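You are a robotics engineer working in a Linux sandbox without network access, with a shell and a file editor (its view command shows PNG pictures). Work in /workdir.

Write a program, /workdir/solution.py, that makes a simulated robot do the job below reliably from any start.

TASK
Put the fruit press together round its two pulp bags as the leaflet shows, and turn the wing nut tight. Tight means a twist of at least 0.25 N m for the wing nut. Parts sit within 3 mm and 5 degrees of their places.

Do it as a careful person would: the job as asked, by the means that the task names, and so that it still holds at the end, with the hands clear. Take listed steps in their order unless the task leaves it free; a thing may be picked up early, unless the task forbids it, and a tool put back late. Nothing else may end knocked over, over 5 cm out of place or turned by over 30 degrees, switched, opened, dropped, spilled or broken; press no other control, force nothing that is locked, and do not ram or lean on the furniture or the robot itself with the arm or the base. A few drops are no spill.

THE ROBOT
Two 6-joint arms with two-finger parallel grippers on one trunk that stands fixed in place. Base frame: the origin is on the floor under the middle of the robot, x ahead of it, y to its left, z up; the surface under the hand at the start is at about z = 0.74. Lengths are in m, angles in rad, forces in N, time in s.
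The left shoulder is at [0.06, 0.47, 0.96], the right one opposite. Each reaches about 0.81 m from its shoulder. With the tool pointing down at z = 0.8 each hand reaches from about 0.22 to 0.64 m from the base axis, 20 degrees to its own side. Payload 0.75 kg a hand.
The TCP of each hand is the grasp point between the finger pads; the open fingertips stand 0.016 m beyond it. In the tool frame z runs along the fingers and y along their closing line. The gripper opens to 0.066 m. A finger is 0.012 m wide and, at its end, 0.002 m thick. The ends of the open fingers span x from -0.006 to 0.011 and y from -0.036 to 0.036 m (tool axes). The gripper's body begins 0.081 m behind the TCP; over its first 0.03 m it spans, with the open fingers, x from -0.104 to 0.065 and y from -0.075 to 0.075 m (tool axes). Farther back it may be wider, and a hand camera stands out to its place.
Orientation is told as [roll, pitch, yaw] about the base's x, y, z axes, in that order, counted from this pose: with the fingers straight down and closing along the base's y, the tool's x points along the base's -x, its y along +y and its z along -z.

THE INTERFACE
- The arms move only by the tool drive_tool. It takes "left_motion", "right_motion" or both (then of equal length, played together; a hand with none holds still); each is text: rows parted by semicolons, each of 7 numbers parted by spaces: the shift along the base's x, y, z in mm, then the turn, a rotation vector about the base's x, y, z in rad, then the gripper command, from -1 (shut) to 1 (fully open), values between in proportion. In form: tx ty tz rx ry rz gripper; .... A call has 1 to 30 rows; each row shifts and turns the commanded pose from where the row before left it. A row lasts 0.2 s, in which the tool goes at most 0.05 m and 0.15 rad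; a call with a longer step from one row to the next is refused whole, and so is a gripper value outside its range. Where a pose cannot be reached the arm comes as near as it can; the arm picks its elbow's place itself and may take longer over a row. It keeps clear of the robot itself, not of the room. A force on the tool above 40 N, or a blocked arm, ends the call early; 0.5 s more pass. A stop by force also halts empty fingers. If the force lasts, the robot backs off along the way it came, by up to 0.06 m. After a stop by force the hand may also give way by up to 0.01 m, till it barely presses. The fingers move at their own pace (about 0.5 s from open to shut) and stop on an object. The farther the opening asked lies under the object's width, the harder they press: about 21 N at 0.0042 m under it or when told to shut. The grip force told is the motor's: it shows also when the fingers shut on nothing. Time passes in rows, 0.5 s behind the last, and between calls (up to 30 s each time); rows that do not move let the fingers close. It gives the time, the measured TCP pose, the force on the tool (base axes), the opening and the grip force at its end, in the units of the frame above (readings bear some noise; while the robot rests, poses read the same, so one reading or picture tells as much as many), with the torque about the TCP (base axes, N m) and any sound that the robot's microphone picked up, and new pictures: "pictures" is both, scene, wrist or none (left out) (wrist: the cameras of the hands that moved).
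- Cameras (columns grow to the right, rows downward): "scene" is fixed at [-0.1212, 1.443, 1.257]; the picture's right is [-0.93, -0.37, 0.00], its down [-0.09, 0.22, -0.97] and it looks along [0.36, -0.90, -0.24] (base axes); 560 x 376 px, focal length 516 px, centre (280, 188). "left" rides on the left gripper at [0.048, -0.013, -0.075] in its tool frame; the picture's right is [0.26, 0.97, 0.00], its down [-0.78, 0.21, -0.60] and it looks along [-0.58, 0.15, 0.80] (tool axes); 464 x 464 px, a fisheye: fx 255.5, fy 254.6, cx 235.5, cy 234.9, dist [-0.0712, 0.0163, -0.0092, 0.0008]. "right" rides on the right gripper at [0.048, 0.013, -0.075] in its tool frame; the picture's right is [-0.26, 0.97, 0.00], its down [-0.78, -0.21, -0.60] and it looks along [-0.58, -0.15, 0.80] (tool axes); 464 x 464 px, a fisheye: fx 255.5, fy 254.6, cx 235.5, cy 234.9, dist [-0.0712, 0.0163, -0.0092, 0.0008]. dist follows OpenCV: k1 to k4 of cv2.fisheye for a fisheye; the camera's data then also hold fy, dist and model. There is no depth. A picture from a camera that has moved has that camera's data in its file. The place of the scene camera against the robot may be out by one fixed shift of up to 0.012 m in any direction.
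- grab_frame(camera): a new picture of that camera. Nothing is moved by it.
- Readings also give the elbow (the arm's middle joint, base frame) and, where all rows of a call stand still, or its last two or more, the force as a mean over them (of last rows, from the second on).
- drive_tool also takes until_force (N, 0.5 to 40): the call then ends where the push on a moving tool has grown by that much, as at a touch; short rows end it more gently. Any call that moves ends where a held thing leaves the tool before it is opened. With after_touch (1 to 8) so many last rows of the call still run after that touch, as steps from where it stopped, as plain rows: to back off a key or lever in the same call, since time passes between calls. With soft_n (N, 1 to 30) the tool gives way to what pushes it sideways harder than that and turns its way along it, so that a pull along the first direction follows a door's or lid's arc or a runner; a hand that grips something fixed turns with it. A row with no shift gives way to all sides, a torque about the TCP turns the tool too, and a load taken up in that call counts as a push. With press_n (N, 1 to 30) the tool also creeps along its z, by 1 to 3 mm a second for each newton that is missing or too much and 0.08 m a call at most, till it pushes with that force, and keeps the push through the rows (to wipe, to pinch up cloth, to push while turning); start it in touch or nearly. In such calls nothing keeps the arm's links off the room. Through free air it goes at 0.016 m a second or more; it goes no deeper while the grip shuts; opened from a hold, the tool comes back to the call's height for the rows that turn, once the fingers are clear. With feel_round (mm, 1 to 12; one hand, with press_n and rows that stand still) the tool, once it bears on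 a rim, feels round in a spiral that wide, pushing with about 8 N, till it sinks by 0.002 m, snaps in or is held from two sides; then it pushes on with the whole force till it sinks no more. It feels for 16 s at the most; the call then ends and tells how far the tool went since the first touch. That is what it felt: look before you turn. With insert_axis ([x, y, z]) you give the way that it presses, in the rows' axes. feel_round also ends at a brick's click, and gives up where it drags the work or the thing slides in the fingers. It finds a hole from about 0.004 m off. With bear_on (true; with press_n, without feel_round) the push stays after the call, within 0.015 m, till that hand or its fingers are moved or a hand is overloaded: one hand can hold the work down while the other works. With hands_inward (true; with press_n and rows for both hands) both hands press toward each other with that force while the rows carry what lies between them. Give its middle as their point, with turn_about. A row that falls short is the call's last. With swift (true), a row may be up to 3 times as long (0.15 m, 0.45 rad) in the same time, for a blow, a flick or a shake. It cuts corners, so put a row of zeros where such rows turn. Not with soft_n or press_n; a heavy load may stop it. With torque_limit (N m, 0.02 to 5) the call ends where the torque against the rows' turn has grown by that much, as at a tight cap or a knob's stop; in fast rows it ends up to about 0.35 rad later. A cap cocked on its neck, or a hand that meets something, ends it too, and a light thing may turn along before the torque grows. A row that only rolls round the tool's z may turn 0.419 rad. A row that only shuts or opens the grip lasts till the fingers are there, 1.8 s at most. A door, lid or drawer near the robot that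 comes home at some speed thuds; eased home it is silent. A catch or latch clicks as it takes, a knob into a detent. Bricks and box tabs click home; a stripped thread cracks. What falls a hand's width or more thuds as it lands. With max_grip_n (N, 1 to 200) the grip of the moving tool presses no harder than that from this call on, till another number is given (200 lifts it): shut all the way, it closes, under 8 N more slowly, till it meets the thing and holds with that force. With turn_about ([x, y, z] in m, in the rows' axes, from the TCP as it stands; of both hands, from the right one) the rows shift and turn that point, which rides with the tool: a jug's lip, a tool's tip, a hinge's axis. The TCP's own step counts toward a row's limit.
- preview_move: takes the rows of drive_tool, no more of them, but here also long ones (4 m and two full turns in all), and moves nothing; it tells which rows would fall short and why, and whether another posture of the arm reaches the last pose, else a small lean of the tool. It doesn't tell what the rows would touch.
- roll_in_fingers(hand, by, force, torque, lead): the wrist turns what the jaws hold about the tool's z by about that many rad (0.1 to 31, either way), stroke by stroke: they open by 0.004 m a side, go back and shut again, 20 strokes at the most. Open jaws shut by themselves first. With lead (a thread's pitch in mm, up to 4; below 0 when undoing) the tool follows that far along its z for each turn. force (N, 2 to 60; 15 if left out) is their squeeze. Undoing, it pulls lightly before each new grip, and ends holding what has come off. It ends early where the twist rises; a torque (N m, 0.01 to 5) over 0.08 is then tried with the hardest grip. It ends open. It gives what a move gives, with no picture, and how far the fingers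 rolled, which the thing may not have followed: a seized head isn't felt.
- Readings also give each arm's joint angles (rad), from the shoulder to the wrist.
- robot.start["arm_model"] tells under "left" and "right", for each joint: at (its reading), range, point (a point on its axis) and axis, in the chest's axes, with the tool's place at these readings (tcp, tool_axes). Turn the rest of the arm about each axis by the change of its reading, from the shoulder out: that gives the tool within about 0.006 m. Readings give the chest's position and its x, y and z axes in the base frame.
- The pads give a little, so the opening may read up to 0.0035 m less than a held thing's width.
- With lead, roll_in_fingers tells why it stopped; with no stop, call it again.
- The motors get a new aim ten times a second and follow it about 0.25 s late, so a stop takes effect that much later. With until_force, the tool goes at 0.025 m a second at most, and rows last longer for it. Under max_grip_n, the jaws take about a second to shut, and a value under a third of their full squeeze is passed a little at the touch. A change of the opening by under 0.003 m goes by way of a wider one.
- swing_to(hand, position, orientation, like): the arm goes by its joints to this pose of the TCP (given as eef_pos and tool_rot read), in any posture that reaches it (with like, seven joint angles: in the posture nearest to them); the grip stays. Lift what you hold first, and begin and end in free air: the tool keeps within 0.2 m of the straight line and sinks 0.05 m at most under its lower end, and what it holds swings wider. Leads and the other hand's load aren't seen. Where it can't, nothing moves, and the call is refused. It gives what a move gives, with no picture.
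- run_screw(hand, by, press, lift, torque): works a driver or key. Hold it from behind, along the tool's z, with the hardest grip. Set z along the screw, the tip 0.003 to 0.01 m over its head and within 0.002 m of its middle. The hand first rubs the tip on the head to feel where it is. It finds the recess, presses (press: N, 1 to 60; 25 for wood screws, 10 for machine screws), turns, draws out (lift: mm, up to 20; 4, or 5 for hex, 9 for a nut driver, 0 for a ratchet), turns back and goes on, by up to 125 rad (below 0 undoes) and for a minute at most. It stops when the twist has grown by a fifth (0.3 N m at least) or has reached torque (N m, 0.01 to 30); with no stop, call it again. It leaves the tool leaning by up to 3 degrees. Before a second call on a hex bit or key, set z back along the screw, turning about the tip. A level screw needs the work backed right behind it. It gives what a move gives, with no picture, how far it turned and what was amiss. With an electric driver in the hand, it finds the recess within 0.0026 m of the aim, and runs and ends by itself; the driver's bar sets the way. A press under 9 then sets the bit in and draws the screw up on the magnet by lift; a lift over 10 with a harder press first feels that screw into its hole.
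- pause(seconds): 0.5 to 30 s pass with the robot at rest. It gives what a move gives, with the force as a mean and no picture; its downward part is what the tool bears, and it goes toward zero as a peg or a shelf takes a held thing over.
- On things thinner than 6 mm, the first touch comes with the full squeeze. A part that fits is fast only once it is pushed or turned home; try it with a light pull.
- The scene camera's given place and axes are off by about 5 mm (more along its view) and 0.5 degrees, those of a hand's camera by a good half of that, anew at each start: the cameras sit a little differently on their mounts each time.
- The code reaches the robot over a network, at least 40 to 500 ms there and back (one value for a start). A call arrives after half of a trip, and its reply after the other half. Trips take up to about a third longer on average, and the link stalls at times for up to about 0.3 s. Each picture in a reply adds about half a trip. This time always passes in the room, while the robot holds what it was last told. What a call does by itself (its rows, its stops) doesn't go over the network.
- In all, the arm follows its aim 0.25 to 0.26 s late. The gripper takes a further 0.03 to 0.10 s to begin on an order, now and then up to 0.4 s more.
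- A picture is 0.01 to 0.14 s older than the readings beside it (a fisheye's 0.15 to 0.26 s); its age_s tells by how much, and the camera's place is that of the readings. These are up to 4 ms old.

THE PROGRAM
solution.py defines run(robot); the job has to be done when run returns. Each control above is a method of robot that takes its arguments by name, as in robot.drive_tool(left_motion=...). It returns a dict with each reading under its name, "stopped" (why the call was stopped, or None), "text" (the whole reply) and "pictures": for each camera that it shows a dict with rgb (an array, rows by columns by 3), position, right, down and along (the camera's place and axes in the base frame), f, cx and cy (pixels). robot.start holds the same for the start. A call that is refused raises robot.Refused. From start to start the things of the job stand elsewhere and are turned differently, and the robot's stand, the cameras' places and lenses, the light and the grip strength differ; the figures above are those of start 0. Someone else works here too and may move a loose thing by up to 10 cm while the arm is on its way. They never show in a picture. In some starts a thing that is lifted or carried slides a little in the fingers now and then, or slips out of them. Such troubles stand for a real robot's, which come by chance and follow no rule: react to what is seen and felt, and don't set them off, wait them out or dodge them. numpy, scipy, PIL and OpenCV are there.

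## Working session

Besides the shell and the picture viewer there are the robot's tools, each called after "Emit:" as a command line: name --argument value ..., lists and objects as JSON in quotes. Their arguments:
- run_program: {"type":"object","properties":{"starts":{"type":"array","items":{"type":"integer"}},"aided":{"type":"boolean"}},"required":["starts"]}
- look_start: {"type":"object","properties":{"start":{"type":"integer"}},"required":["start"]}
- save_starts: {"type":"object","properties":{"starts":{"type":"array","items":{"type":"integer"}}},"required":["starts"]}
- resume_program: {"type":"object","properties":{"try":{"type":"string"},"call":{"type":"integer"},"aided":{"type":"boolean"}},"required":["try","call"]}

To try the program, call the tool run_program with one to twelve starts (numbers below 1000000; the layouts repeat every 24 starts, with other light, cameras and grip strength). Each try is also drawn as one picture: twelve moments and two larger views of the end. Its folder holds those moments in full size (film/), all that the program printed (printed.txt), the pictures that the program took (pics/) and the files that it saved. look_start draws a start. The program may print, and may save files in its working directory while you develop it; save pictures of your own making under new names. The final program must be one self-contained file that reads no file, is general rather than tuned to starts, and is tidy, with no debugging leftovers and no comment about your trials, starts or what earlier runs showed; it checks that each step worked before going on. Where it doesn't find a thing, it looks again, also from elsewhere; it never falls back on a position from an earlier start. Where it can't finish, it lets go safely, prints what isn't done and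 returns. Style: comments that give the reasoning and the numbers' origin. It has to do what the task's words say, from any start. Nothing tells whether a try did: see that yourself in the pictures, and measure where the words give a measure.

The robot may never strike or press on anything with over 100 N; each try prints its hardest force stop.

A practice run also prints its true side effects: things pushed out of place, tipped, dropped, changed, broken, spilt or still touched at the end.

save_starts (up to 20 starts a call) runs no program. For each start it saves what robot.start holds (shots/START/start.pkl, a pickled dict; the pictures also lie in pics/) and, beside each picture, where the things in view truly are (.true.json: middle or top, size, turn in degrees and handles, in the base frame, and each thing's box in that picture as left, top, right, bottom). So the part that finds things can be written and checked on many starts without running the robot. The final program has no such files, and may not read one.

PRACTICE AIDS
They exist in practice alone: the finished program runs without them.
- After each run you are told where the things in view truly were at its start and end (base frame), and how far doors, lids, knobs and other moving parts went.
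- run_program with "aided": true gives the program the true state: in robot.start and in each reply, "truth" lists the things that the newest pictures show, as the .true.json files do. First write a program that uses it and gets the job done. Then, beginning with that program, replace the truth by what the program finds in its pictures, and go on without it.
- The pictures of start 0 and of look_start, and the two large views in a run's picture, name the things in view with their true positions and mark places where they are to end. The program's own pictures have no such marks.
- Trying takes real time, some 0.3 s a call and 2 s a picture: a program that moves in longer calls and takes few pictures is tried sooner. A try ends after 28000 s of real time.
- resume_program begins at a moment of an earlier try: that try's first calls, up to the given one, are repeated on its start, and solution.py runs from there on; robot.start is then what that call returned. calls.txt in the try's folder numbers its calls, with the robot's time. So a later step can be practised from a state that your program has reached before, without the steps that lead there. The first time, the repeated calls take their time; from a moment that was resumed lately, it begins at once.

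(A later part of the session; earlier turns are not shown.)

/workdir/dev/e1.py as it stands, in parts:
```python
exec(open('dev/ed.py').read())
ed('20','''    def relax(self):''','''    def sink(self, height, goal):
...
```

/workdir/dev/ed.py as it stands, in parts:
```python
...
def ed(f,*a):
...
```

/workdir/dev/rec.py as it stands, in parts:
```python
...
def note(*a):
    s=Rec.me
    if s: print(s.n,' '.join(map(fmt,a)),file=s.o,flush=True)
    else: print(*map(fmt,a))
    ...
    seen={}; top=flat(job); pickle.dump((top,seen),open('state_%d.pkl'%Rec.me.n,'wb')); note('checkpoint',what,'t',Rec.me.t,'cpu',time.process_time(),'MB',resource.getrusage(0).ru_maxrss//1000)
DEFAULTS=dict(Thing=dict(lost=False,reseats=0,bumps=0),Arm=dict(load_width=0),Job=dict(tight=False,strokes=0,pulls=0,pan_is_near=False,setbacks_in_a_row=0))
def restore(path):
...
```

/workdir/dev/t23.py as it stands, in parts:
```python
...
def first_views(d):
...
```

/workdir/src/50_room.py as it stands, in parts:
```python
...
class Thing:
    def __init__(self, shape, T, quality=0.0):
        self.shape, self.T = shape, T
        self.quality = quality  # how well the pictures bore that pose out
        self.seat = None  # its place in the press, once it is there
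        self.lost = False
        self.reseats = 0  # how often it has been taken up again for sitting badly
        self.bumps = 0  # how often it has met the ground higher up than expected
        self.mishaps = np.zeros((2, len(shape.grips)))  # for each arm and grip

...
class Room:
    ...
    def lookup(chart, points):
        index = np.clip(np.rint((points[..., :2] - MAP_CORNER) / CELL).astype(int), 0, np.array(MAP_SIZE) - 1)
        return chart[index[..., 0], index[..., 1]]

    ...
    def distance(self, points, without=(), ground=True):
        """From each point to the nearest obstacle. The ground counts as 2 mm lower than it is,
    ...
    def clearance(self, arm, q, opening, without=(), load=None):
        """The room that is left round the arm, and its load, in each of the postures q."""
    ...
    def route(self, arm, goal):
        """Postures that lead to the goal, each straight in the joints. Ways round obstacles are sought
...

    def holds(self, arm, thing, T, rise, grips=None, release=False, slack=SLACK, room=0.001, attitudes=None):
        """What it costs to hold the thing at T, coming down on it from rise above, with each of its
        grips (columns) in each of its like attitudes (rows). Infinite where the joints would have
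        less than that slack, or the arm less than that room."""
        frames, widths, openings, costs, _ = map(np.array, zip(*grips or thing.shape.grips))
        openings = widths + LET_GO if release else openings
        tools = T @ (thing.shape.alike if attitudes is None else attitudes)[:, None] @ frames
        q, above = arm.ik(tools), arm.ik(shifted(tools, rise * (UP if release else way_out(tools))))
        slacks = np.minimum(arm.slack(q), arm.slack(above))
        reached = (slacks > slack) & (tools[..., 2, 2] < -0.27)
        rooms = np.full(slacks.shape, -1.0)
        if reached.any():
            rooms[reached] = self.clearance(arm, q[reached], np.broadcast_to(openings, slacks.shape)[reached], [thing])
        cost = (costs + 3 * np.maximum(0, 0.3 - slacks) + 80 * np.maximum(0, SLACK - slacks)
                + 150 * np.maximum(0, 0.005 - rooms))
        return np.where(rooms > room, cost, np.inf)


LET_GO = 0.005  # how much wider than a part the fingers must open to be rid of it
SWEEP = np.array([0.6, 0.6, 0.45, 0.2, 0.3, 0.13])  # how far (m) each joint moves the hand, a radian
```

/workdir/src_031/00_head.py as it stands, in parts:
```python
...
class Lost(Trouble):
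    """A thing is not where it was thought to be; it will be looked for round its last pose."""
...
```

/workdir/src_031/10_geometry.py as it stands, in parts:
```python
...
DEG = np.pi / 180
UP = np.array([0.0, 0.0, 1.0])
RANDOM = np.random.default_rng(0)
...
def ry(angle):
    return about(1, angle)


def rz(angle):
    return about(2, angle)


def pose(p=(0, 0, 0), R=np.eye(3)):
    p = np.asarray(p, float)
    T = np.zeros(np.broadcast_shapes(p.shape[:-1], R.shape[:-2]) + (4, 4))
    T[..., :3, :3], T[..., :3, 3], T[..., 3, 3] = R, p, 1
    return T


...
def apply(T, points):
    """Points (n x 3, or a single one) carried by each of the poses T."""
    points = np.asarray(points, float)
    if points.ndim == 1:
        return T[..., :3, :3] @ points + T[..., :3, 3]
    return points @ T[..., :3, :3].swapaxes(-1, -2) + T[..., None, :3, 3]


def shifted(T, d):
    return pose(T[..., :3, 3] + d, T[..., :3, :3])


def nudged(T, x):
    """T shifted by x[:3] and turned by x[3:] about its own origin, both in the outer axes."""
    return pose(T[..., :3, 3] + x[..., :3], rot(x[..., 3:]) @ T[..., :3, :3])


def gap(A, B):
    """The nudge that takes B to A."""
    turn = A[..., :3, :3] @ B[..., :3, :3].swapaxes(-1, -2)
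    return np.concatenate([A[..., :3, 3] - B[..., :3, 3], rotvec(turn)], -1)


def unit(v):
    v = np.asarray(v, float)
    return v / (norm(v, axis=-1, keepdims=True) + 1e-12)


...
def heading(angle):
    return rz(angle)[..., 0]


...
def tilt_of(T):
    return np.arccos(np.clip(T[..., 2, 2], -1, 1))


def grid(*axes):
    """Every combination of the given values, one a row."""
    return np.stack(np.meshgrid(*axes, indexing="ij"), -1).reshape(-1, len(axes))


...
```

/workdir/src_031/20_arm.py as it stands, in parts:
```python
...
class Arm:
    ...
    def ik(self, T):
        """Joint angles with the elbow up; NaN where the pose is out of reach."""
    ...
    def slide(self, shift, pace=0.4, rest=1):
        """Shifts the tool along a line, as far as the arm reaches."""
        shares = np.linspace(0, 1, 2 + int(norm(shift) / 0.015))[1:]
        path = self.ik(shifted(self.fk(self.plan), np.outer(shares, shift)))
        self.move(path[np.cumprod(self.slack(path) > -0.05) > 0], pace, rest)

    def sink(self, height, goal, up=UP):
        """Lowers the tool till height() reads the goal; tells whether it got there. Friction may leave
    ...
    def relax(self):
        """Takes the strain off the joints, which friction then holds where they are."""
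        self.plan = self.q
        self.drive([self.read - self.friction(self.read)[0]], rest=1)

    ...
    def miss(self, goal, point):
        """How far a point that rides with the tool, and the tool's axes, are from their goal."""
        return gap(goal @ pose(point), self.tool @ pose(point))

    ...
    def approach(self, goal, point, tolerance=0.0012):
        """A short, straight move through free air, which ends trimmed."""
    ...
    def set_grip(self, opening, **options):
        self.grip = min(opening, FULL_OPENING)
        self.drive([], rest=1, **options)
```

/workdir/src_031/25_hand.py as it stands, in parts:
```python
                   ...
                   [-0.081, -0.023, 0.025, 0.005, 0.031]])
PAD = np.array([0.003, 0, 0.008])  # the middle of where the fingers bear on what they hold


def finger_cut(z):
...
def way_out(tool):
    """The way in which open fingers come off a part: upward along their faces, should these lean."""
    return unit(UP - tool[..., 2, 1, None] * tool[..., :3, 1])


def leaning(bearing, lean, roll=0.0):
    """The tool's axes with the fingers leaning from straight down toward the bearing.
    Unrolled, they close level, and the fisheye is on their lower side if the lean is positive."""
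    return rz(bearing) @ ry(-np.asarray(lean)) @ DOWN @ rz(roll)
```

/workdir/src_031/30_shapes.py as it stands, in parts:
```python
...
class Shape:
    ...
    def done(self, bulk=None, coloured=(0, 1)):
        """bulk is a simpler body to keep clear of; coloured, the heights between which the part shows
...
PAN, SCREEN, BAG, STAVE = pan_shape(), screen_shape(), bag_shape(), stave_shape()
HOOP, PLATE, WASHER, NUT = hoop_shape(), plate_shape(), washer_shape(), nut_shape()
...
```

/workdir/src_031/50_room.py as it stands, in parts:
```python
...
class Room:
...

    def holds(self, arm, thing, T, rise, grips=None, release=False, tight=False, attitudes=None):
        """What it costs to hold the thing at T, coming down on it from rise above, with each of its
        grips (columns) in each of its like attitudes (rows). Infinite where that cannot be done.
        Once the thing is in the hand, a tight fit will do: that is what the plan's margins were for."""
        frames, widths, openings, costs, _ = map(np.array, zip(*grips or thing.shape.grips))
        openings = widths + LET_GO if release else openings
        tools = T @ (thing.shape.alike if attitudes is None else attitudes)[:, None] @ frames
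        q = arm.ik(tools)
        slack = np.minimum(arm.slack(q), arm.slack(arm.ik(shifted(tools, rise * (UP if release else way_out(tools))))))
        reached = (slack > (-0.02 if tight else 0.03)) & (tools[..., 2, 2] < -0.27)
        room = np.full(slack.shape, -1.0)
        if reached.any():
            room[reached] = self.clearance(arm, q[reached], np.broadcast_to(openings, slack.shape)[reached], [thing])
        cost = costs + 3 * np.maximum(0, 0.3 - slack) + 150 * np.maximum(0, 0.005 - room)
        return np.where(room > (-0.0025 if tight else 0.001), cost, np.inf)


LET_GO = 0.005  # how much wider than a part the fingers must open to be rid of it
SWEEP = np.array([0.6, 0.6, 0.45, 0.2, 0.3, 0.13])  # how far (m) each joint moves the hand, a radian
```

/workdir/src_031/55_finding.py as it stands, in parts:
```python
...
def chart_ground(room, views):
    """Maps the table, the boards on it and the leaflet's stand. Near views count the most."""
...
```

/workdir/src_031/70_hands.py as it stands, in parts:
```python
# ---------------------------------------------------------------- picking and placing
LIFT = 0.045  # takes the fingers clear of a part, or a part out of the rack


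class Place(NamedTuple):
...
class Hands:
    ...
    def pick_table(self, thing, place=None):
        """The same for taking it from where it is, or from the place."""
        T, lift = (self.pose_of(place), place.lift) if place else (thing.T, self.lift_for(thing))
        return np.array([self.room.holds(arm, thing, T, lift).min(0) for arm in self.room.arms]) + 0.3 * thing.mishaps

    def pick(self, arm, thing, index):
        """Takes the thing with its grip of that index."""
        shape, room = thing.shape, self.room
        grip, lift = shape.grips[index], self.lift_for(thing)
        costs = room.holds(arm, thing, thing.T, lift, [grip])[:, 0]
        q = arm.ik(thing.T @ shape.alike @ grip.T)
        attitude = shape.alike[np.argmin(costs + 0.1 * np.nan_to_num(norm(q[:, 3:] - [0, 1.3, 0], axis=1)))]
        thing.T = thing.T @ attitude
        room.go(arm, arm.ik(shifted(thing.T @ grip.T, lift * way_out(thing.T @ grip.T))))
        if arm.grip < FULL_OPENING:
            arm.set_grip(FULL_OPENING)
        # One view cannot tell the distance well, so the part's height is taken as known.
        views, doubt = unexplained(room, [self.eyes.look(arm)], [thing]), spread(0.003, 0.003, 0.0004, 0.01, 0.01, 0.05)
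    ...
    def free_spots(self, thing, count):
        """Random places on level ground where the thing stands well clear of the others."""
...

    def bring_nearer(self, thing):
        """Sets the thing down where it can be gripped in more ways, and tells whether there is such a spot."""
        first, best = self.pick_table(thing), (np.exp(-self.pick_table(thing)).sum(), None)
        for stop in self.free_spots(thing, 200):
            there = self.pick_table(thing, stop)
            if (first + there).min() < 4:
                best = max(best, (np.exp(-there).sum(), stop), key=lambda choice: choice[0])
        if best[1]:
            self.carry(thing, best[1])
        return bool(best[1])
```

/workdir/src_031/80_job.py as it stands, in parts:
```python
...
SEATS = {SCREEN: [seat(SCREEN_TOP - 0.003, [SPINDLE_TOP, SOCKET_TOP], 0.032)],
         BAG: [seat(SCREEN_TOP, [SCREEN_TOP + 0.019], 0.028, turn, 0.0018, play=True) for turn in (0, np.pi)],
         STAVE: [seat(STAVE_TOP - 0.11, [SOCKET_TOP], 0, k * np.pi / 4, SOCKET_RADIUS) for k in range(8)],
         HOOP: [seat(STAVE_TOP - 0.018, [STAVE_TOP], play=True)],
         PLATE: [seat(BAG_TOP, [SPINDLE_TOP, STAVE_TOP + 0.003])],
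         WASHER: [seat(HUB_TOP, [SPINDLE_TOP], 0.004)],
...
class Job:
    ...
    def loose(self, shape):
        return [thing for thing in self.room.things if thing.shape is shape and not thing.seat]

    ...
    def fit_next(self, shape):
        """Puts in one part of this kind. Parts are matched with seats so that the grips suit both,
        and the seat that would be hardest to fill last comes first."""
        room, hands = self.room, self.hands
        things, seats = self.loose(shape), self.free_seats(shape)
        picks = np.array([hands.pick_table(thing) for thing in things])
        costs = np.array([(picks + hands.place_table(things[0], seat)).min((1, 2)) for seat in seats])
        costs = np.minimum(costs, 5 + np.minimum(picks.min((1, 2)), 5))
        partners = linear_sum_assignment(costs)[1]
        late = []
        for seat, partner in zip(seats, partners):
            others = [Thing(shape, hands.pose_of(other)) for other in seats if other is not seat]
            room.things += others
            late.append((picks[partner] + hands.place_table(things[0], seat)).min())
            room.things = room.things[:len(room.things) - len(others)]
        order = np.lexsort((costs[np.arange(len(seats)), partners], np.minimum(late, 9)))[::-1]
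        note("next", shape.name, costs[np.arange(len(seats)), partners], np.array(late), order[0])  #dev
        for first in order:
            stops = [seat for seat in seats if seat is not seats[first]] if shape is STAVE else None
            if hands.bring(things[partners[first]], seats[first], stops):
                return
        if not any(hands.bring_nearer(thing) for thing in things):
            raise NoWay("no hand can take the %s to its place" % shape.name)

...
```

```bash
cd /workdir; cp src_031/50_room.py src/50_room.py; python - <<'E'
exec(open('dev/ed.py').read())
ed('50',('    def holds(','LET_GO = 0.005'),'''    def holds(self, arm, thing, T, rise, grips=None, release=False, tight=False, attitudes=None):
        """What it costs to hold the thing at T, coming down on it from rise above, with each of its
        grips (columns) in each of its like attitudes (rows). Infinite where that cannot be done.
        A tight fit is one without the plan's margins: for a thing that is in the hand already, or,
        as a last resort, for one that has to be fetched from the very end of the joints' ranges."""
        frames, widths, openings, costs, _ = map(np.array, zip(*grips or thing.shape.grips))
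        openings = widths + LET_GO if release else openings
        tools = T @ (thing.shape.alike if attitudes is None else attitudes)[:, None] @ frames
        q, above = arm.ik(tools), arm.ik(shifted(tools, rise * (UP if release else way_out(tools))))
        slack = np.minimum(arm.slack(q), arm.slack(above))
        least_slack, least_room = (0.03, 0.001) if not tight else (-0.02, -0.0025) if release else (-0.048, -0.0015)
        reached = (slack > least_slack) & (tools[..., 2, 2] < -0.27)
        room = np.full(slack.shape, -1.0)
        if reached.any():
            room[reached] = self.clearance(arm, q[reached], np.broadcast_to(openings, slack.shape)[reached], [thing])
        cost = costs + 3 * np.maximum(0, 0.3 - slack) + 150 * np.maximum(0, 0.005 - room)
        if not release:
            cost += 5 * ((slack < 0.03) | (room < 0.001))
        return np.where(room > least_room, cost, np.inf)


''','''        self.mishaps =''','''        self.nudges = 0
        self.mishaps =''')
ed('70','''        return np.array([self.room.holds(arm, thing, T, lift).min(0) for arm in self.room.arms]) + 0.3 * thing.mishaps
''','''        costs = [self.room.holds(arm, thing, T, lift, tight=not place).min(0) for arm in self.room.arms]
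        return np.array(costs) + 0.3 * thing.mishaps
''','thing.T, lift, [grip])[:, 0]','thing.T, lift, [grip], tight=True)[:, 0]',
('    def bring_nearer(',None),'''    def bring_nearer(self, thing):
        """Sets the thing down where it can be gripped in more ways, and tells whether there is such a spot."""
        first = self.pick_table(thing)
        best = 1.3 * np.exp(-first).sum(), None
        for stop in self.free_spots(thing, 200):
            there = self.pick_table(thing, stop)
            if np.isfinite((first + there).min()):
                best = max(best, (np.exp(-there).sum(), stop), key=lambda choice: choice[0])
        if best[1]:
            self.carry(thing, best[1])
        return bool(best[1])

    def pushes(self, thing):
        """Ways to push a thing along the ground: the fingertips' path, which ends PUSH beyond the
        first touch, and roughly where the thing will then lie. A push beside its middle also turns it."""
        room, shape = self.room, thing.shape
        skin = apply(thing.T, shape.skin) - thing.middle
        ground = room.lookup(room.height, thing.middle)
        room_before = min(0, room.distance(thing.middle + skin, [thing], ground=False).min())
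        for bearing, lever in grid(np.arange(16) * np.pi / 8, (-0.7, 0, 0.7)):
            ahead, across = heading(bearing), heading(bearing + np.pi / 2)
            through = (thing.middle + lever * np.abs(skin @ across).max() * across) * [1, 1, 0] + (ground + 0.003) * UP
            path = through + np.outer(np.arange(-shape.reach - 0.04, PUSH + 0.02, 0.005), ahead)
            step = np.r_[PUSH * (0.9 - 0.6 * abs(lever)) * ahead, -lever * 0.7 * PUSH / shape.reach * UP]
            after = nudged(thing.T @ pose(shape.middle), step) @ pose(-shape.middle)
            points = apply(after, shape.skin)
            if (room.distance(points, [thing], ground=False).min() > room_before - 0.002
                    and room.lookup(room.table, points + 0.03 * ahead).all()
                    and (room.lookup(room.height, points) > points[:, 2] + 0.006).mean() < 0.05):
                yield path, after

    def nudge(self, thing):
        """Pushes a thing that has fallen where no hand can grip it toward a better pose, with shut
        fingers. Tells whether there is a way to do so."""
        room, start, choices = self.room, thing.T, []
        for path, after in self.pushes(thing) if thing.nudges < 6 else ():
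            thing.T = after
            worth = np.exp(-self.pick_table(thing)).sum() + 1e-6 * RANDOM.uniform()
            thing.T = start
            for arm, (lean, roll) in itertools.product(room.arms, grid(np.radians([0, 20, 40]), np.radians([0, 90]))):
                R = leaning(math.atan2(*(thing.middle - arm.shoulder)[1::-1]), lean, roll)
                tools = pose(path - R @ TIP, R)
                q = arm.ik(tools)
                reached = arm.slack(q) > 0.03
                gaps = np.where(reached, room.clearance(arm, np.nan_to_num(q), 0), 1)
                touch = np.argmax(gaps < 0)
                first, last = touch - 3, min(touch + round(PUSH / 0.005), len(q) - 1)
                if first < 0 or not reached[first:last + 1].all() or gaps[first] < 0.004:
                    continue
                above = arm.ik(shifted(tools[[first, last]], 0.06 * UP))
                if (arm.slack(above).min() > 0.03 and room.clearance(arm, above[:1], 0).min() > 0.005
                        and room.clearance(arm, np.vstack([q[first:last + 1], above]), 0, [thing]).min() > 0.001):
                    choices.append((worth, arm, above[0], tools[first], path[last] - path[first], after))
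                    break
        if not choices:
            return False
        worth, arm, above, tool, push, after = max(choices, key=lambda choice: choice[0])
        note("nudge", thing.shape.name, len(choices), worth, tool[:3, 3], push, gap(after, start) * 1e3)  #dev
        arm.set_grip(0)
        room.go(arm, above)
        thing.nudges, thing.lost = thing.nudges + 1, True
        arm.approach(shifted(tool, 0.02 * UP), TIP, 0.002)
        for stop in (0.008, 0):
            if not arm.sink(lambda: -arm.miss(tool, TIP)[2], stop):
                raise Lost(thing, "was in the way of the fingers")
        arm.slide(push, 0.2)
        arm.relax()
        thing.T = after
        arm.slide(-0.01 * unit(push))
        arm.slide(0.06 * UP)
        return True
''','''or a part out of the rack
''','''or a part out of the rack
PUSH = 0.045  # how far a part that cannot be gripped is pushed at a time
''')
ed('25','''what they hold
''','''what they hold
TIP = np.array([0.003, 0, 0.016])
''')
ed('80','''        if not any(hands.bring_nearer(thing) for thing in things):
''','''        stuck = [thing for thing, costs in zip(things, picks) if costs.min() > 4]
        if not (any(map(hands.bring_nearer, things)) or any(map(hands.nudge, stuck))):
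''')
E
sed -i 's/bumps=0)/bumps=0,nudges=0)/' dev/rec.py
cat > dev/t26.py <<'E'
exec(open('/workdir/dev/t23.py').read().split("if __name__")[0])
class Stop(Exception): pass
def dry(job,shape):
    H=job.hands; room=job.room
    def carry(t,p): print('carry',t.middle,p.in_press,p.T[:3,3]); raise Stop
    def go(a,q): print('go',a.side,len(room.route(a,q))); raise Stop
    H.carry=carry; room.go=go
    for a in room.arms: a.set_grip=lambda *x,a=a:(setattr(a,'grip',0),setattr(a,'opening',0))
    t=time.time()
    try: job.fit_next(shape)
    except Stop: pass
    except NoWay as e: print(e)
    print('took',time.time()-t)
dry(restore('/workdir/runs/031_start1030/state_225.pkl'),BAG)
job=restore('/workdir/runs/030_start1020/state_200.pkl'); j,views=first_views('030_start1020'); chart_ground(job.room,views); job.free_seats=lambda s:SEATS[s][:1]; [setattr(b,'seat',1) for b in job.loose(BAG) if tilt_of(b.T)<.5]; dry(job,BAG)
dry(restore('/workdir/runs/028_start287/state_626.pkl'),NUT)
job=restore('/workdir/runs/027_start267/state_541.pkl'); st=[t for t in job.room.things if t.lost][0]; st.lost=False
st.T=pose((.5148,.1632,.7444),rz(115*DEG)@ry(np.pi/2))@pose(-STAVE.middle); print(job.hands.pick_table(st).min()); job.loose=lambda s:[st]; job.free_seats=lambda s,f=job.free_seats:f(s)[:1]; dry(job,STAVE)
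E
python dev/t26.py
```

```text
next pulp bag [10.0] [inf] 0
relay pulp bag inf 11.9
carry [0.8364 0.3535 0.7843] False [0.4826 0.5367 0.74  ]
took 1.243917465209961
next pulp bag [10.0] [inf] 0
relay pulp bag inf inf
nudge pulp bag 6 9.22e-07 [0.499 -0.003 0.758] [-0.023 -0.055 0.000] [-21.0 -18.8 0.0 -0.0 -0.0 -331.1]
go right 1
took 2.4036812782287598
next wing nut [10.0] [inf] 0
relay wing nut inf inf
nudge wing nut 2 8.57e-07 [0.375 -0.013 0.758] [0.055 -0.023 0.000] [13.1 -13.4 0.0 0.0 -0.0 480.9]
go right 1
took 5.126938104629517
9.630307632543452
next stave [10.0] [14.4] 0
relay stave 14.4 13.4
carry [0.5148 0.1632 0.7444] False [0.5199 0.2964 0.75  ]
took 1.218829870223999
```

```bash
cd /workdir; ls; wc -l src/*; diff -r src src_031 | head -300
```

```text
dev
pics
runs
shots
solution.py
src
src_026
src_030
src_031
start0
state_135.pkl
state_87.pkl
state_89.pkl
v
    34 src/00_head.py
   112 src/10_geometry.py
   218 src/20_arm.py
    53 src/25_hand.py
    38 src/27_colours.py
   319 src/30_shapes.py
   225 src/40_vision.py
   160 src/50_room.py
   214 src/55_finding.py
   322 src/60_eyes.py
   370 src/70_hands.py
   293 src/80_job.py
  2358 total
diff -r src/25_hand.py src_031/25_hand.py
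10d9
< TIP = np.array([0.003, 0, 0.016])
diff -r src/50_room.py src_031/50_room.py
14d13
<         self.nudges = 0
139,140c138
<         A tight fit is one without the plan's margins: for a thing that is in the hand already, or,
<         as a last resort, for one that has to be fetched from the very end of the joints' ranges."""
---
>         Once the thing is in the hand, a tight fit will do: that is what the plan's margins were for."""
144,147c142,144
<         q, above = arm.ik(tools), arm.ik(shifted(tools, rise * (UP if release else way_out(tools))))
<         slack = np.minimum(arm.slack(q), arm.slack(above))
<         least_slack, least_room = (0.03, 0.001) if not tight else (-0.02, -0.0025) if release else (-0.048, -0.0015)
<         reached = (slack > least_slack) & (tools[..., 2, 2] < -0.27)
---
>         q = arm.ik(tools)
>         slack = np.minimum(arm.slack(q), arm.slack(arm.ik(shifted(tools, rise * (UP if release else way_out(tools))))))
>         reached = (slack > (-0.02 if tight else 0.03)) & (tools[..., 2, 2] < -0.27)
152,154c149
<         if not release:
<             cost += 5 * ((slack < 0.03) | (room < 0.001))
<         return np.where(room > least_room, cost, np.inf)
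---
>         return np.where(room > (-0.0025 if tight else 0.001), cost, np.inf)
diff -r src/70_hands.py src_031/70_hands.py
3d2
< PUSH = 0.045  # how far a part that cannot be gripped is pushed at a time
67,68c66
<         costs = [self.room.holds(arm, thing, T, lift, tight=not place).min(0) for arm in self.room.arms]
<         return np.array(costs) + 0.3 * thing.mishaps
---
>         return np.array([self.room.holds(arm, thing, T, lift).min(0) for arm in self.room.arms]) + 0.3 * thing.mishaps
74c72
<         costs = room.holds(arm, thing, thing.T, lift, [grip], tight=True)[:, 0]
---
>         costs = room.holds(arm, thing, thing.T, lift, [grip])[:, 0]
302,303c300
<         first = self.pick_table(thing)
<         best = 1.3 * np.exp(-first).sum(), None
---
>         first, best = self.pick_table(thing), (np.exp(-self.pick_table(thing)).sum(), None)
306c303
<             if np.isfinite((first + there).min()):
---
>             if (first + there).min() < 4:
311,370d307
< 
<     def pushes(self, thing):
<         """Ways to push a thing along the ground: the fingertips' path, which ends PUSH beyond the
<         first touch, and roughly where the thing will then lie. A push beside its middle also turns it."""
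<         room, shape = self.room, thing.shape
<         skin = apply(thing.T, shape.skin) - thing.middle
<         ground = room.lookup(room.height, thing.middle)
<         room_before = min(0, room.distance(thing.middle + skin, [thing], ground=False).min())
<         for bearing, lever in grid(np.arange(16) * np.pi / 8, (-0.7, 0, 0.7)):
<             ahead, across = heading(bearing), heading(bearing + np.pi / 2)
<             through = (thing.middle + lever * np.abs(skin @ across).max() * across) * [1, 1, 0] + (ground + 0.003) * UP
<             path = through + np.outer(np.arange(-shape.reach - 0.04, PUSH + 0.02, 0.005), ahead)
<             step = np.r_[PUSH * (0.9 - 0.6 * abs(lever)) * ahead, -lever * 0.7 * PUSH / shape.reach * UP]
<             after = nudged(thing.T @ pose(shape.middle), step) @ pose(-shape.middle)
<             points = apply(after, shape.skin)
<             if (room.distance(points, [thing], ground=False).min() > room_before - 0.002
<                     and room.lookup(room.table, points + 0.03 * ahead).all()
<                     and (room.lookup(room.height, points) > points[:, 2] + 0.006).mean() < 0.05):
<                 yield path, after
< 
<     def nudge(self, thing):
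<         """Pushes a thing that has fallen where no hand can grip it toward a better pose, with shut
<         fingers. Tells whether there is a way to do so."""
<         room, start, choices = self.room, thing.T, []
<         for path, after in self.pushes(thing) if thing.nudges < 6 else ():
<             thing.T = after
<             worth = np.exp(-self.pick_table(thing)).sum() + 1e-6 * RANDOM.uniform()
<             thing.T = start
<             for arm, (lean, roll) in itertools.product(room.arms, grid(np.radians([0, 20, 40]), np.radians([0, 90]))):
<                 R = leaning(math.atan2(*(thing.middle - arm.shoulder)[1::-1]), lean, roll)
<                 tools = pose(path - R @ TIP, R)
<                 q = arm.ik(tools)
<                 reached = arm.slack(q) > 0.03
<                 gaps = np.where(reached, room.clearance(arm, np.nan_to_num(q), 0), 1)
<                 touch = np.argmax(gaps < 0)
<                 first, last = touch - 3, min(touch + round(PUSH / 0.005), len(q) - 1)
<                 if first < 0 or not reached[first:last + 1].all() or gaps[first] < 0.004:
<                     continue
<                 above = arm.ik(shifted(tools[[first, last]], 0.06 * UP))
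<                 if (arm.slack(above).min() > 0.03 and room.clearance(arm, above[:1], 0).min() > 0.005
<                         and room.clearance(arm, np.vstack([q[first:last + 1], above]), 0, [thing]).min() > 0.001):
<                     choices.append((worth, arm, above[0], tools[first], path[last] - path[first], after))
<                     break
<         if not choices:
<             return False
<         worth, arm, above, tool, push, after = max(choices, key=lambda choice: choice[0])
<         note("nudge", thing.shape.name, len(choices), worth, tool[:3, 3], push, gap(after, start) * 1e3)  #dev
<         arm.set_grip(0)
<         room.go(arm, above)
<         thing.nudges, thing.lost = thing.nudges + 1, True
<         arm.approach(shifted(tool, 0.02 * UP), TIP, 0.002)
<         for stop in (0.008, 0):
<             if not arm.sink(lambda: -arm.miss(tool, TIP)[2], stop):
<                 raise Lost(thing, "was in the way of the fingers")
<         arm.slide(push, 0.2)
<         arm.relax()
<         thing.T = after
<         arm.slide(-0.01 * unit(push))
<         arm.slide(0.06 * UP)
<         return True
diff -r src/80_job.py src_031/80_job.py
165,166c165
<         stuck = [thing for thing, costs in zip(things, picks) if costs.min() > 4]
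<         if not (any(map(hands.bring_nearer, things)) or any(map(hands.nudge, stuck))):
---
>         if not any(hands.bring_nearer(thing) for thing in things):
```

```bash
cd /workdir; cat src/00_head.py src/10_geometry.py src/20_arm.py src/25_hand.py
```

```text
"""Puts the fruit press together as its leaflet shows and turns the wing nut tight."""
import contextlib
import copy
import functools
import itertools
import math
from typing import NamedTuple

import cv2
import numpy as np
from numpy.linalg import norm
from scipy import ndimage
from scipy.linalg import block_diag
from scipy.optimize import linear_sum_assignment
from scipy.sparse.csgraph import dijkstra
from scipy.spatial.transform import Rotation


class Trouble(Exception):
    """A step did not work out; whoever catches this looks again and tries anew."""


class NoWay(Trouble):
    """The arms cannot do what was planned; nothing has been moved for it."""


class Lost(Trouble):
    """A thing is not where it was thought to be; it will be looked for round its last pose."""

    def __init__(self, thing, how="is not where it was"):
        super().__init__("the %s %s" % (thing.shape.name, how))
        thing.lost, thing.seat = True, None


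# ---------------------------------------------------------------- geometry
# Poses are 4 x 4 matrices. Most helpers also take whole stacks of them.
DEG = np.pi / 180
UP = np.array([0.0, 0.0, 1.0])
RANDOM = np.random.default_rng(0)


def rot(w):
    return Rotation.from_rotvec(w).as_matrix()


def rotvec(R):
    return Rotation.from_matrix(R).as_rotvec()


def about(axis, angle):
    angle = np.asarray(angle, float)
    i, j = (axis + 1) % 3, (axis + 2) % 3
    R = np.zeros(angle.shape + (3, 3))
    R[..., axis, axis] = 1
    R[..., i, i] = R[..., j, j] = np.cos(angle)
    R[..., j, i] = np.sin(angle)
    R[..., i, j] = -R[..., j, i]
    return R


def rx(angle):
    return about(0, angle)


def ry(angle):
    return about(1, angle)


def rz(angle):
    return about(2, angle)


def pose(p=(0, 0, 0), R=np.eye(3)):
    p = np.asarray(p, float)
    T = np.zeros(np.broadcast_shapes(p.shape[:-1], R.shape[:-2]) + (4, 4))
    T[..., :3, :3], T[..., :3, 3], T[..., 3, 3] = R, p, 1
    return T


def inv(T):
    R = T[..., :3, :3].swapaxes(-1, -2)
    return pose(-(R @ T[..., :3, 3:])[..., 0], R)


def apply(T, points):
    """Points (n x 3, or a single one) carried by each of the poses T."""
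    points = np.asarray(points, float)
    if points.ndim == 1:
        return T[..., :3, :3] @ points + T[..., :3, 3]
    return points @ T[..., :3, :3].swapaxes(-1, -2) + T[..., None, :3, 3]


def shifted(T, d):
    return pose(T[..., :3, 3] + d, T[..., :3, :3])


def nudged(T, x):
    """T shifted by x[:3] and turned by x[3:] about its own origin, both in the outer axes."""
    return pose(T[..., :3, 3] + x[..., :3], rot(x[..., 3:]) @ T[..., :3, :3])


def gap(A, B):
    """The nudge that takes B to A."""
    turn = A[..., :3, :3] @ B[..., :3, :3].swapaxes(-1, -2)
    return np.concatenate([A[..., :3, 3] - B[..., :3, 3], rotvec(turn)], -1)


def unit(v):
    v = np.asarray(v, float)
    return v / (norm(v, axis=-1, keepdims=True) + 1e-12)


def wrap(angle, period=2 * np.pi):
    return (angle + period / 2) % period - period / 2


def heading(angle):
    return rz(angle)[..., 0]


def yaw_of(T):
    return np.arctan2(T[..., 1, 0] - T[..., 0, 1], T[..., 0, 0] + T[..., 1, 1])


def tilt_of(T):
    return np.arccos(np.clip(T[..., 2, 2], -1, 1))


def grid(*axes):
    """Every combination of the given values, one a row."""
    return np.stack(np.meshgrid(*axes, indexing="ij"), -1).reshape(-1, len(axes))


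def spread(*sigmas):
    return np.diag(np.square(np.hstack(sigmas)))


def carried(doubt, frame, point):
    """The doubt (covariance) of a nudge about a frame's origin and along its axes, told about the
    point and along the outer axes."""
    R = frame[:3, :3]
    J = block_diag(R, R)
    J[:3, 3:] = np.cross(R.T, point - frame[:3, 3]).T
    return J @ doubt @ J.T


# ---------------------------------------------------------------- arms
# Link lengths and joint ranges as robot.start["arm_model"] tells them. The joints are waist,
# shoulder, elbow, forearm roll, wrist pitch and hand roll. The ranges are cut short of a
# stretched elbow and a straight wrist, where drive_tool cannot follow.
UPPER_ARM, ELBOW_OFFSET, FOREARM, HAND = 0.3, 0.05955, 0.3, 0.1998
LOWEST = np.array([-1.9, -1.2, 0.42, -2.2, 0.25, -2.9])
HIGHEST = np.array([1.9, 1.17, 2.75, 2.2, 2.1, 2.9])
DOWN = np.diag([-1.0, 1.0, -1.0])  # the tool's axes at roll = pitch = yaw = 0
FLANGE = ry(np.pi / 2)  # the tool's axes in those of the last link
FULL_OPENING = 0.066


class Arm:
    """One arm. Its methods take true joint angles: the readings plus the calibrated offsets."""

    def __init__(self, robot, side):
        self.robot, self.side = robot, side
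        self.sign = 1 if side == "left" else -1
        self.shoulder = np.array([0.06, 0.47 * self.sign, 0.96])
        self.offset = np.zeros(6)
        self.take(robot.start)
        self.aim = self.plan = None  # the commanded joint angles, and where the last move was meant to end
        self.lose_aim()
        self.grip = FULL_OPENING
        picture = robot.start["pictures"][side]
        axes = np.array([picture["right"], picture["down"], picture["along"]]).T
        self.mount = inv(self.fk(self.read)) @ pose(picture["position"], rot(rotvec(axes)))  # the fisheye's
        self.mount_doubt = None
        self.table_tint = None  # how the table looks in that camera
        self.parked = False
        self.load = None  # the thing that the hand holds, and its pose in the tool's axes
        self.load_width = 0.0

    def links(self, q):
        """The tool's pose, a point on each joint's axis, and the axes."""
        q = np.moveaxis(q, -1, 0)
        waist = rz(q[0])
        upper = waist @ ry(q[1])
        fore = upper @ ry(q[2] - np.pi / 2)
        rolled = fore @ rx(q[3])
        hand = rolled @ ry(q[4]) @ rx(q[5])
        elbow = self.shoulder + upper @ [ELBOW_OFFSET, 0, UPPER_ARM]
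        wrist = elbow + FOREARM * fore[..., 0]
        base = self.shoulder + 0 * elbow
        axes = [waist[..., 2], waist[..., 1], waist[..., 1], fore[..., 0], rolled[..., 1], hand[..., 0]]
        return (pose(wrist + HAND * hand[..., 0], hand @ FLANGE),
                np.stack([base, base, elbow, wrist, wrist, wrist], -2), np.stack(axes, -2))

    def fk(self, q):
        return self.links(q)[0]

    def ik(self, T):
        """Joint angles with the elbow up; NaN where the pose is out of reach."""
        x, y, z = np.moveaxis(T[..., :3, 3] - HAND * T[..., :3, 2] - self.shoulder, -1, 0)
        upper, kink = math.hypot(UPPER_ARM, ELBOW_OFFSET), math.atan2(ELBOW_OFFSET, UPPER_ARM)
        far = np.sqrt(x * x + y * y + z * z)
        with np.errstate(invalid="ignore"):
            rise = np.arccos((upper ** 2 + far ** 2 - FOREARM ** 2) / (2 * upper * far))
            elbow = np.arccos((far ** 2 - upper ** 2 - FOREARM ** 2) / (2 * upper * FOREARM)) + kink
        waist, shoulder = np.arctan2(y, x), np.arctan2(np.hypot(x, y), z) - rise - kink
        M = (rz(waist) @ ry(shoulder + elbow - np.pi / 2)).swapaxes(-1, -2) @ T[..., :3, :3] @ FLANGE.T
        return np.stack([waist, shoulder, elbow, np.arctan2(M[..., 1, 0], -M[..., 2, 0]),
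                         np.arccos(np.clip(M[..., 0, 0], -1, 1)),
                         np.arctan2(M[..., 0, 1], M[..., 0, 2])], -1)

    @staticmethod
    def slack(q):
        """How far the nearest joint is from the end of its range; below 0 if out of reach."""
        return np.nan_to_num(np.minimum(q - LOWEST, HIGHEST - q).min(-1), nan=-1.0)

    @property
    def q(self):
        return self.read + self.offset

    @property
    def tool(self):
        return self.fk(self.q)

    def take(self, reply):
        """Notes a reply's readings. The pose is read more finely than the joint angles are."""
        turn = Rotation.from_euler("xyz", reply[self.side + "_tool_rot"]).as_matrix()
        self.read = self.ik(pose(reply[self.side + "_eef_pos"], turn @ DOWN))
        self.opening = reply[self.side + "_opening"]
        self.reply = reply

    def friction(self, q):
        """A joint rests within sag +- play of its aim and moves only at the edge of that band.
        Both grow with the arm's reach at the shoulder (measured as reading minus command)."""
        reach = norm((self.fk(q)[:3, 3] - self.shoulder)[:2])
        return (np.array([0, 0.003 + 0.036 * reach, 0.009, 0, 0.002, 0]),
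                np.array([0.0035, 0.006 + 0.011 * reach, 0.0075, 0.001, 0.002, 0.001]))

    def sync(self):
        """Rows only add to the command, so swing_to sets it to a known pose, in free air."""
        aim = np.clip(self.read - self.friction(self.read)[0], LOWEST - 0.1, HIGHEST + 0.03)
        T = self.fk(aim)
        with contextlib.suppress(self.robot.Refused):  # then the guess has to do for one more move
            self.take(self.robot.swing_to(
                hand=self.side, position=T[:3, 3].tolist(), like=list(self.reply[self.side + "_joint angles"]),
                orientation=Rotation.from_matrix(T[:3, :3] @ DOWN).as_euler("xyz").tolist()))
            self.aim, self.aim_is_guess, self.plan = aim, False, self.q

    def drive(self, aims, pace=1.0, rest=0, **options):
        """Takes the command through the aims, straight in the joints; pace 1 is the top speed."""
        steps = []
        for aim in aims:
            for count in itertools.count(1):
                T = self.fk(np.linspace(self.aim, aim, count + 1))
                rows = gap(T[1:], T[:-1])
                if (norm(rows[:, :3], axis=1).max() < 0.048 * pace
                        and norm(rows[:, 3:], axis=1).max() < 0.145 * pace
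                        and np.abs(aim - self.aim).max() < 0.2 * count):
                    break
            steps.append(rows)
            self.aim = aim
        steps = np.vstack(steps + [np.zeros((rest, 6))]) * [1000, 1000, 1000, 1, 1, 1]
        jaws = 2 * self.grip / FULL_OPENING - 1
        rows = [" ".join("%.6f" % v for v in (*step, jaws)) for step in steps]
        for first in range(0, len(rows), 30):
            motion = {self.side + "_motion": ";".join(rows[first:first + 30])}
            try:
                self.take(self.robot.drive_tool(**motion, **options))
            except self.robot.Refused as refusal:
                self.lose_aim()
                raise Trouble("the %s arm refused a move (%s)" % (self.side, refusal)) from refusal
            stopped = self.reply["stopped"] or "out of reach" in self.reply["text"] and "out of reach"
            if stopped:
                self.lose_aim()
                note("stopped", stopped, self.opening)  #dev
            if self.load and self.opening < 0.6 * self.load_width:
                (thing, held), self.load = self.load, None
                thing.T = self.tool @ held
                raise Lost(thing, "slipped out of the fingers")
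            if stopped and "feel_round" not in options:  # feeling is meant to end in a stop
                raise Trouble("the %s arm stopped (%s)" % (self.side, stopped))

    def move(self, path, pace=1.0, rest=0, **options):
        """Follows the joint angles in path; each joint that has to move is led by its play."""
        aims = []
        for q in path:
            sag, play = self.friction(q)
            step = q - self.plan
            aims.append(q - self.offset - sag + np.sign(step) * (np.abs(step) > 0.001) * play)
            self.plan = q
        self.drive(aims, pace, rest, **options)

    def slide(self, shift, pace=0.4, rest=1):
        """Shifts the tool along a line, as far as the arm reaches."""
        shares = np.linspace(0, 1, 2 + int(norm(shift) / 0.015))[1:]
        path = self.ik(shifted(self.fk(self.plan), np.outer(shares, shift)))
        self.move(path[np.cumprod(self.slack(path) > -0.05) > 0], pace, rest)

    def sink(self, height, goal, up=UP):
        """Lowers the tool till height() reads the goal; tells whether it got there. Friction may leave
        it some millimetres short, but then it follows a further push, which it does not if it is blocked."""
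        self.slide((goal - height()) * up, 0.25)
        for _ in range(3):
            before = height()
            if before < goal + 0.0025:
                break
            self.slide(-min(before - goal, 0.004) * up, 0.25)
            note("push", (before - goal) * 1e3, (height() - goal) * 1e3, self.reply[self.side + "_force"])  #dev
            if height() > before - 0.0012:
                break
        return height() < goal + 0.003

    def relax(self):
        """Takes the strain off the joints, which friction then holds where they are."""
        self.plan = self.q
        self.drive([self.read - self.friction(self.read)[0]], rest=1)

    def feel(self, force=4):
        """Lets the robot feel for the way in below, and follow it down till the load sinks no more."""
        self.drive([], rest=1, press_n=force, feel_round=7, insert_axis=[0, 0, -1])
        self.lose_aim()

    def lose_aim(self):
        self.aim, self.aim_is_guess, self.plan = self.read - self.friction(self.read)[0], True, self.q

    def miss(self, goal, point):
        """How far a point that rides with the tool, and the tool's axes, are from their goal."""
        return gap(goal @ pose(point), self.tool @ pose(point))

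    def settle(self, goal, point, tolerance=0.0012):
        """Trims the tool onto the goal by its readings. The wrist does most of it, having the least
        play. Each trim leaves some of the miss, because every move ends about 0.8 mm off by chance."""
        for gain in (0.85, 0.6, 0.5, 0.5):
            miss = self.miss(goal, point)
            note("miss", miss * 1e3)  #dev
            if norm(miss[:2]) < tolerance and abs(miss[2]) < 0.0025 and norm(miss[3:]) < 0.02:
                break
            tool, centres, axes = self.links(self.q)
            J = np.hstack([np.cross(axes, apply(tool, point) - centres), axes]).T
            freedom = spread(0.002, 0.003, 0.003, 0.008, 0.008, 0.008)
            leeway = spread(0.0003, 0.0003, 0.0005, 0.01, 0.01, 0.004)
            self.move([self.plan + gain * freedom @ J.T @ np.linalg.solve(J @ freedom @ J.T + leeway, miss)], rest=1)

    def approach(self, goal, point, tolerance=0.0012):
        """A short, straight move through free air, which ends trimmed."""
        start = self.fk(self.plan)
        way = gap(goal, self.tool)
        count = 1 + int(max(norm(way[:3]) / 0.015, norm(way[3:]) / 0.1))
        path = self.ik(nudged(start, np.outer(np.arange(1, count + 1) / count, way)))
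        if np.isnan(path).any():
            raise NoWay("the %s arm cannot reach that far" % self.side)
        self.move(path, 0.4, rest=1)
        self.settle(goal, point, tolerance)

    def roll(self, angle):
        """Rolls the hand clockwise, and tells the twist that its motor then bears."""
        self.move([self.plan + [0, 0, 0, 0, 0, angle]], rest=2)
        return -np.dot(self.reply[self.side + "_wrist_torque"], self.tool[:3, 2])

    def set_grip(self, opening, **options):
        self.grip = min(opening, FULL_OPENING)
        self.drive([], rest=1, **options)


# ---------------------------------------------------------------- the hand
# Cuts through a finger, measured in pictures (m, tool axes): z, the finger's extent along x, and
# its inner and outer face along y, counted from the inside of its tip.
FINGER = np.array([[0.016, -0.002, 0.009, 0.000, 0.003],
                   [0.000, -0.007, 0.012, 0.001, 0.009],
                   [-0.036, -0.022, 0.021, 0.004, 0.025],
                   [-0.048, -0.027, 0.031, 0.005, 0.027],
                   [-0.081, -0.023, 0.025, 0.005, 0.031]])
PAD = np.array([0.003, 0, 0.008])  # the middle of where the fingers bear on what they hold
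TIP = np.array([0.003, 0, 0.016])


def finger_cut(z):
    return [np.interp(-z, -FINGER[:, 0], column) for column in FINGER.T[1:]]


def hand_balls():
    """Balls that fill the shut hand: their middles, how these move with the opening, their radii."""
    balls = []
    for z in (0.0143, 0.009, 0.002, -0.007, -0.018, -0.032, -0.048, -0.066):
        back, front, inner, outer = finger_cut(z)
        radius = (outer - inner) / 2
        balls += [(x, side * (inner + radius), z, side / 2, radius)
                  for x in np.linspace(back + 0.8 * radius, front - 0.8 * radius, 3) for side in (1, -1)]
    balls += [(x, y, -0.093, 0, 0.018) for x in (-0.015, 0.015) for y in np.linspace(-0.064, 0.064, 7)]  # the rail
    for y in (-0.011, 0.011):  # the fisheye, and the second camera on its bracket
        balls += [(0.049, y, -0.086, 0, 0.02), (-0.095, y, -0.118, 0, 0.026), (-0.058, y, -0.128, 0, 0.024)]
    balls = np.array(balls + [(0, 0, z, 0, 0.045) for z in (-0.13, -0.17)])
    return balls[:, :3], np.outer(balls[:, 3], [0, 1, 0]), balls[:, 4]


BALLS, BALL_TRAVEL, BALL_RADII = hand_balls()


def arm_balls(arm, q, opening):
    """Balls that fill the hand and the forearm, for each of the postures q."""
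    tool, centres, _ = arm.links(q)
    hand = apply(tool, BALLS + np.multiply.outer(opening, BALL_TRAVEL))
    forearm = np.linspace(centres[..., 3, :], centres[..., 2, :], 6, axis=-2)
    return np.concatenate([hand, forearm], -2), np.r_[BALL_RADII, [0.05] * 6]


def way_out(tool):
    """The way in which open fingers come off a part: upward along their faces, should these lean."""
    return unit(UP - tool[..., 2, 1, None] * tool[..., :3, 1])


def leaning(bearing, lean, roll=0.0):
    """The tool's axes with the fingers leaning from straight down toward the bearing.
    Unrolled, they close level, and the fisheye is on their lower side if the lean is positive."""
    return rz(bearing) @ ry(-np.asarray(lean)) @ DOWN @ rz(roll)
```

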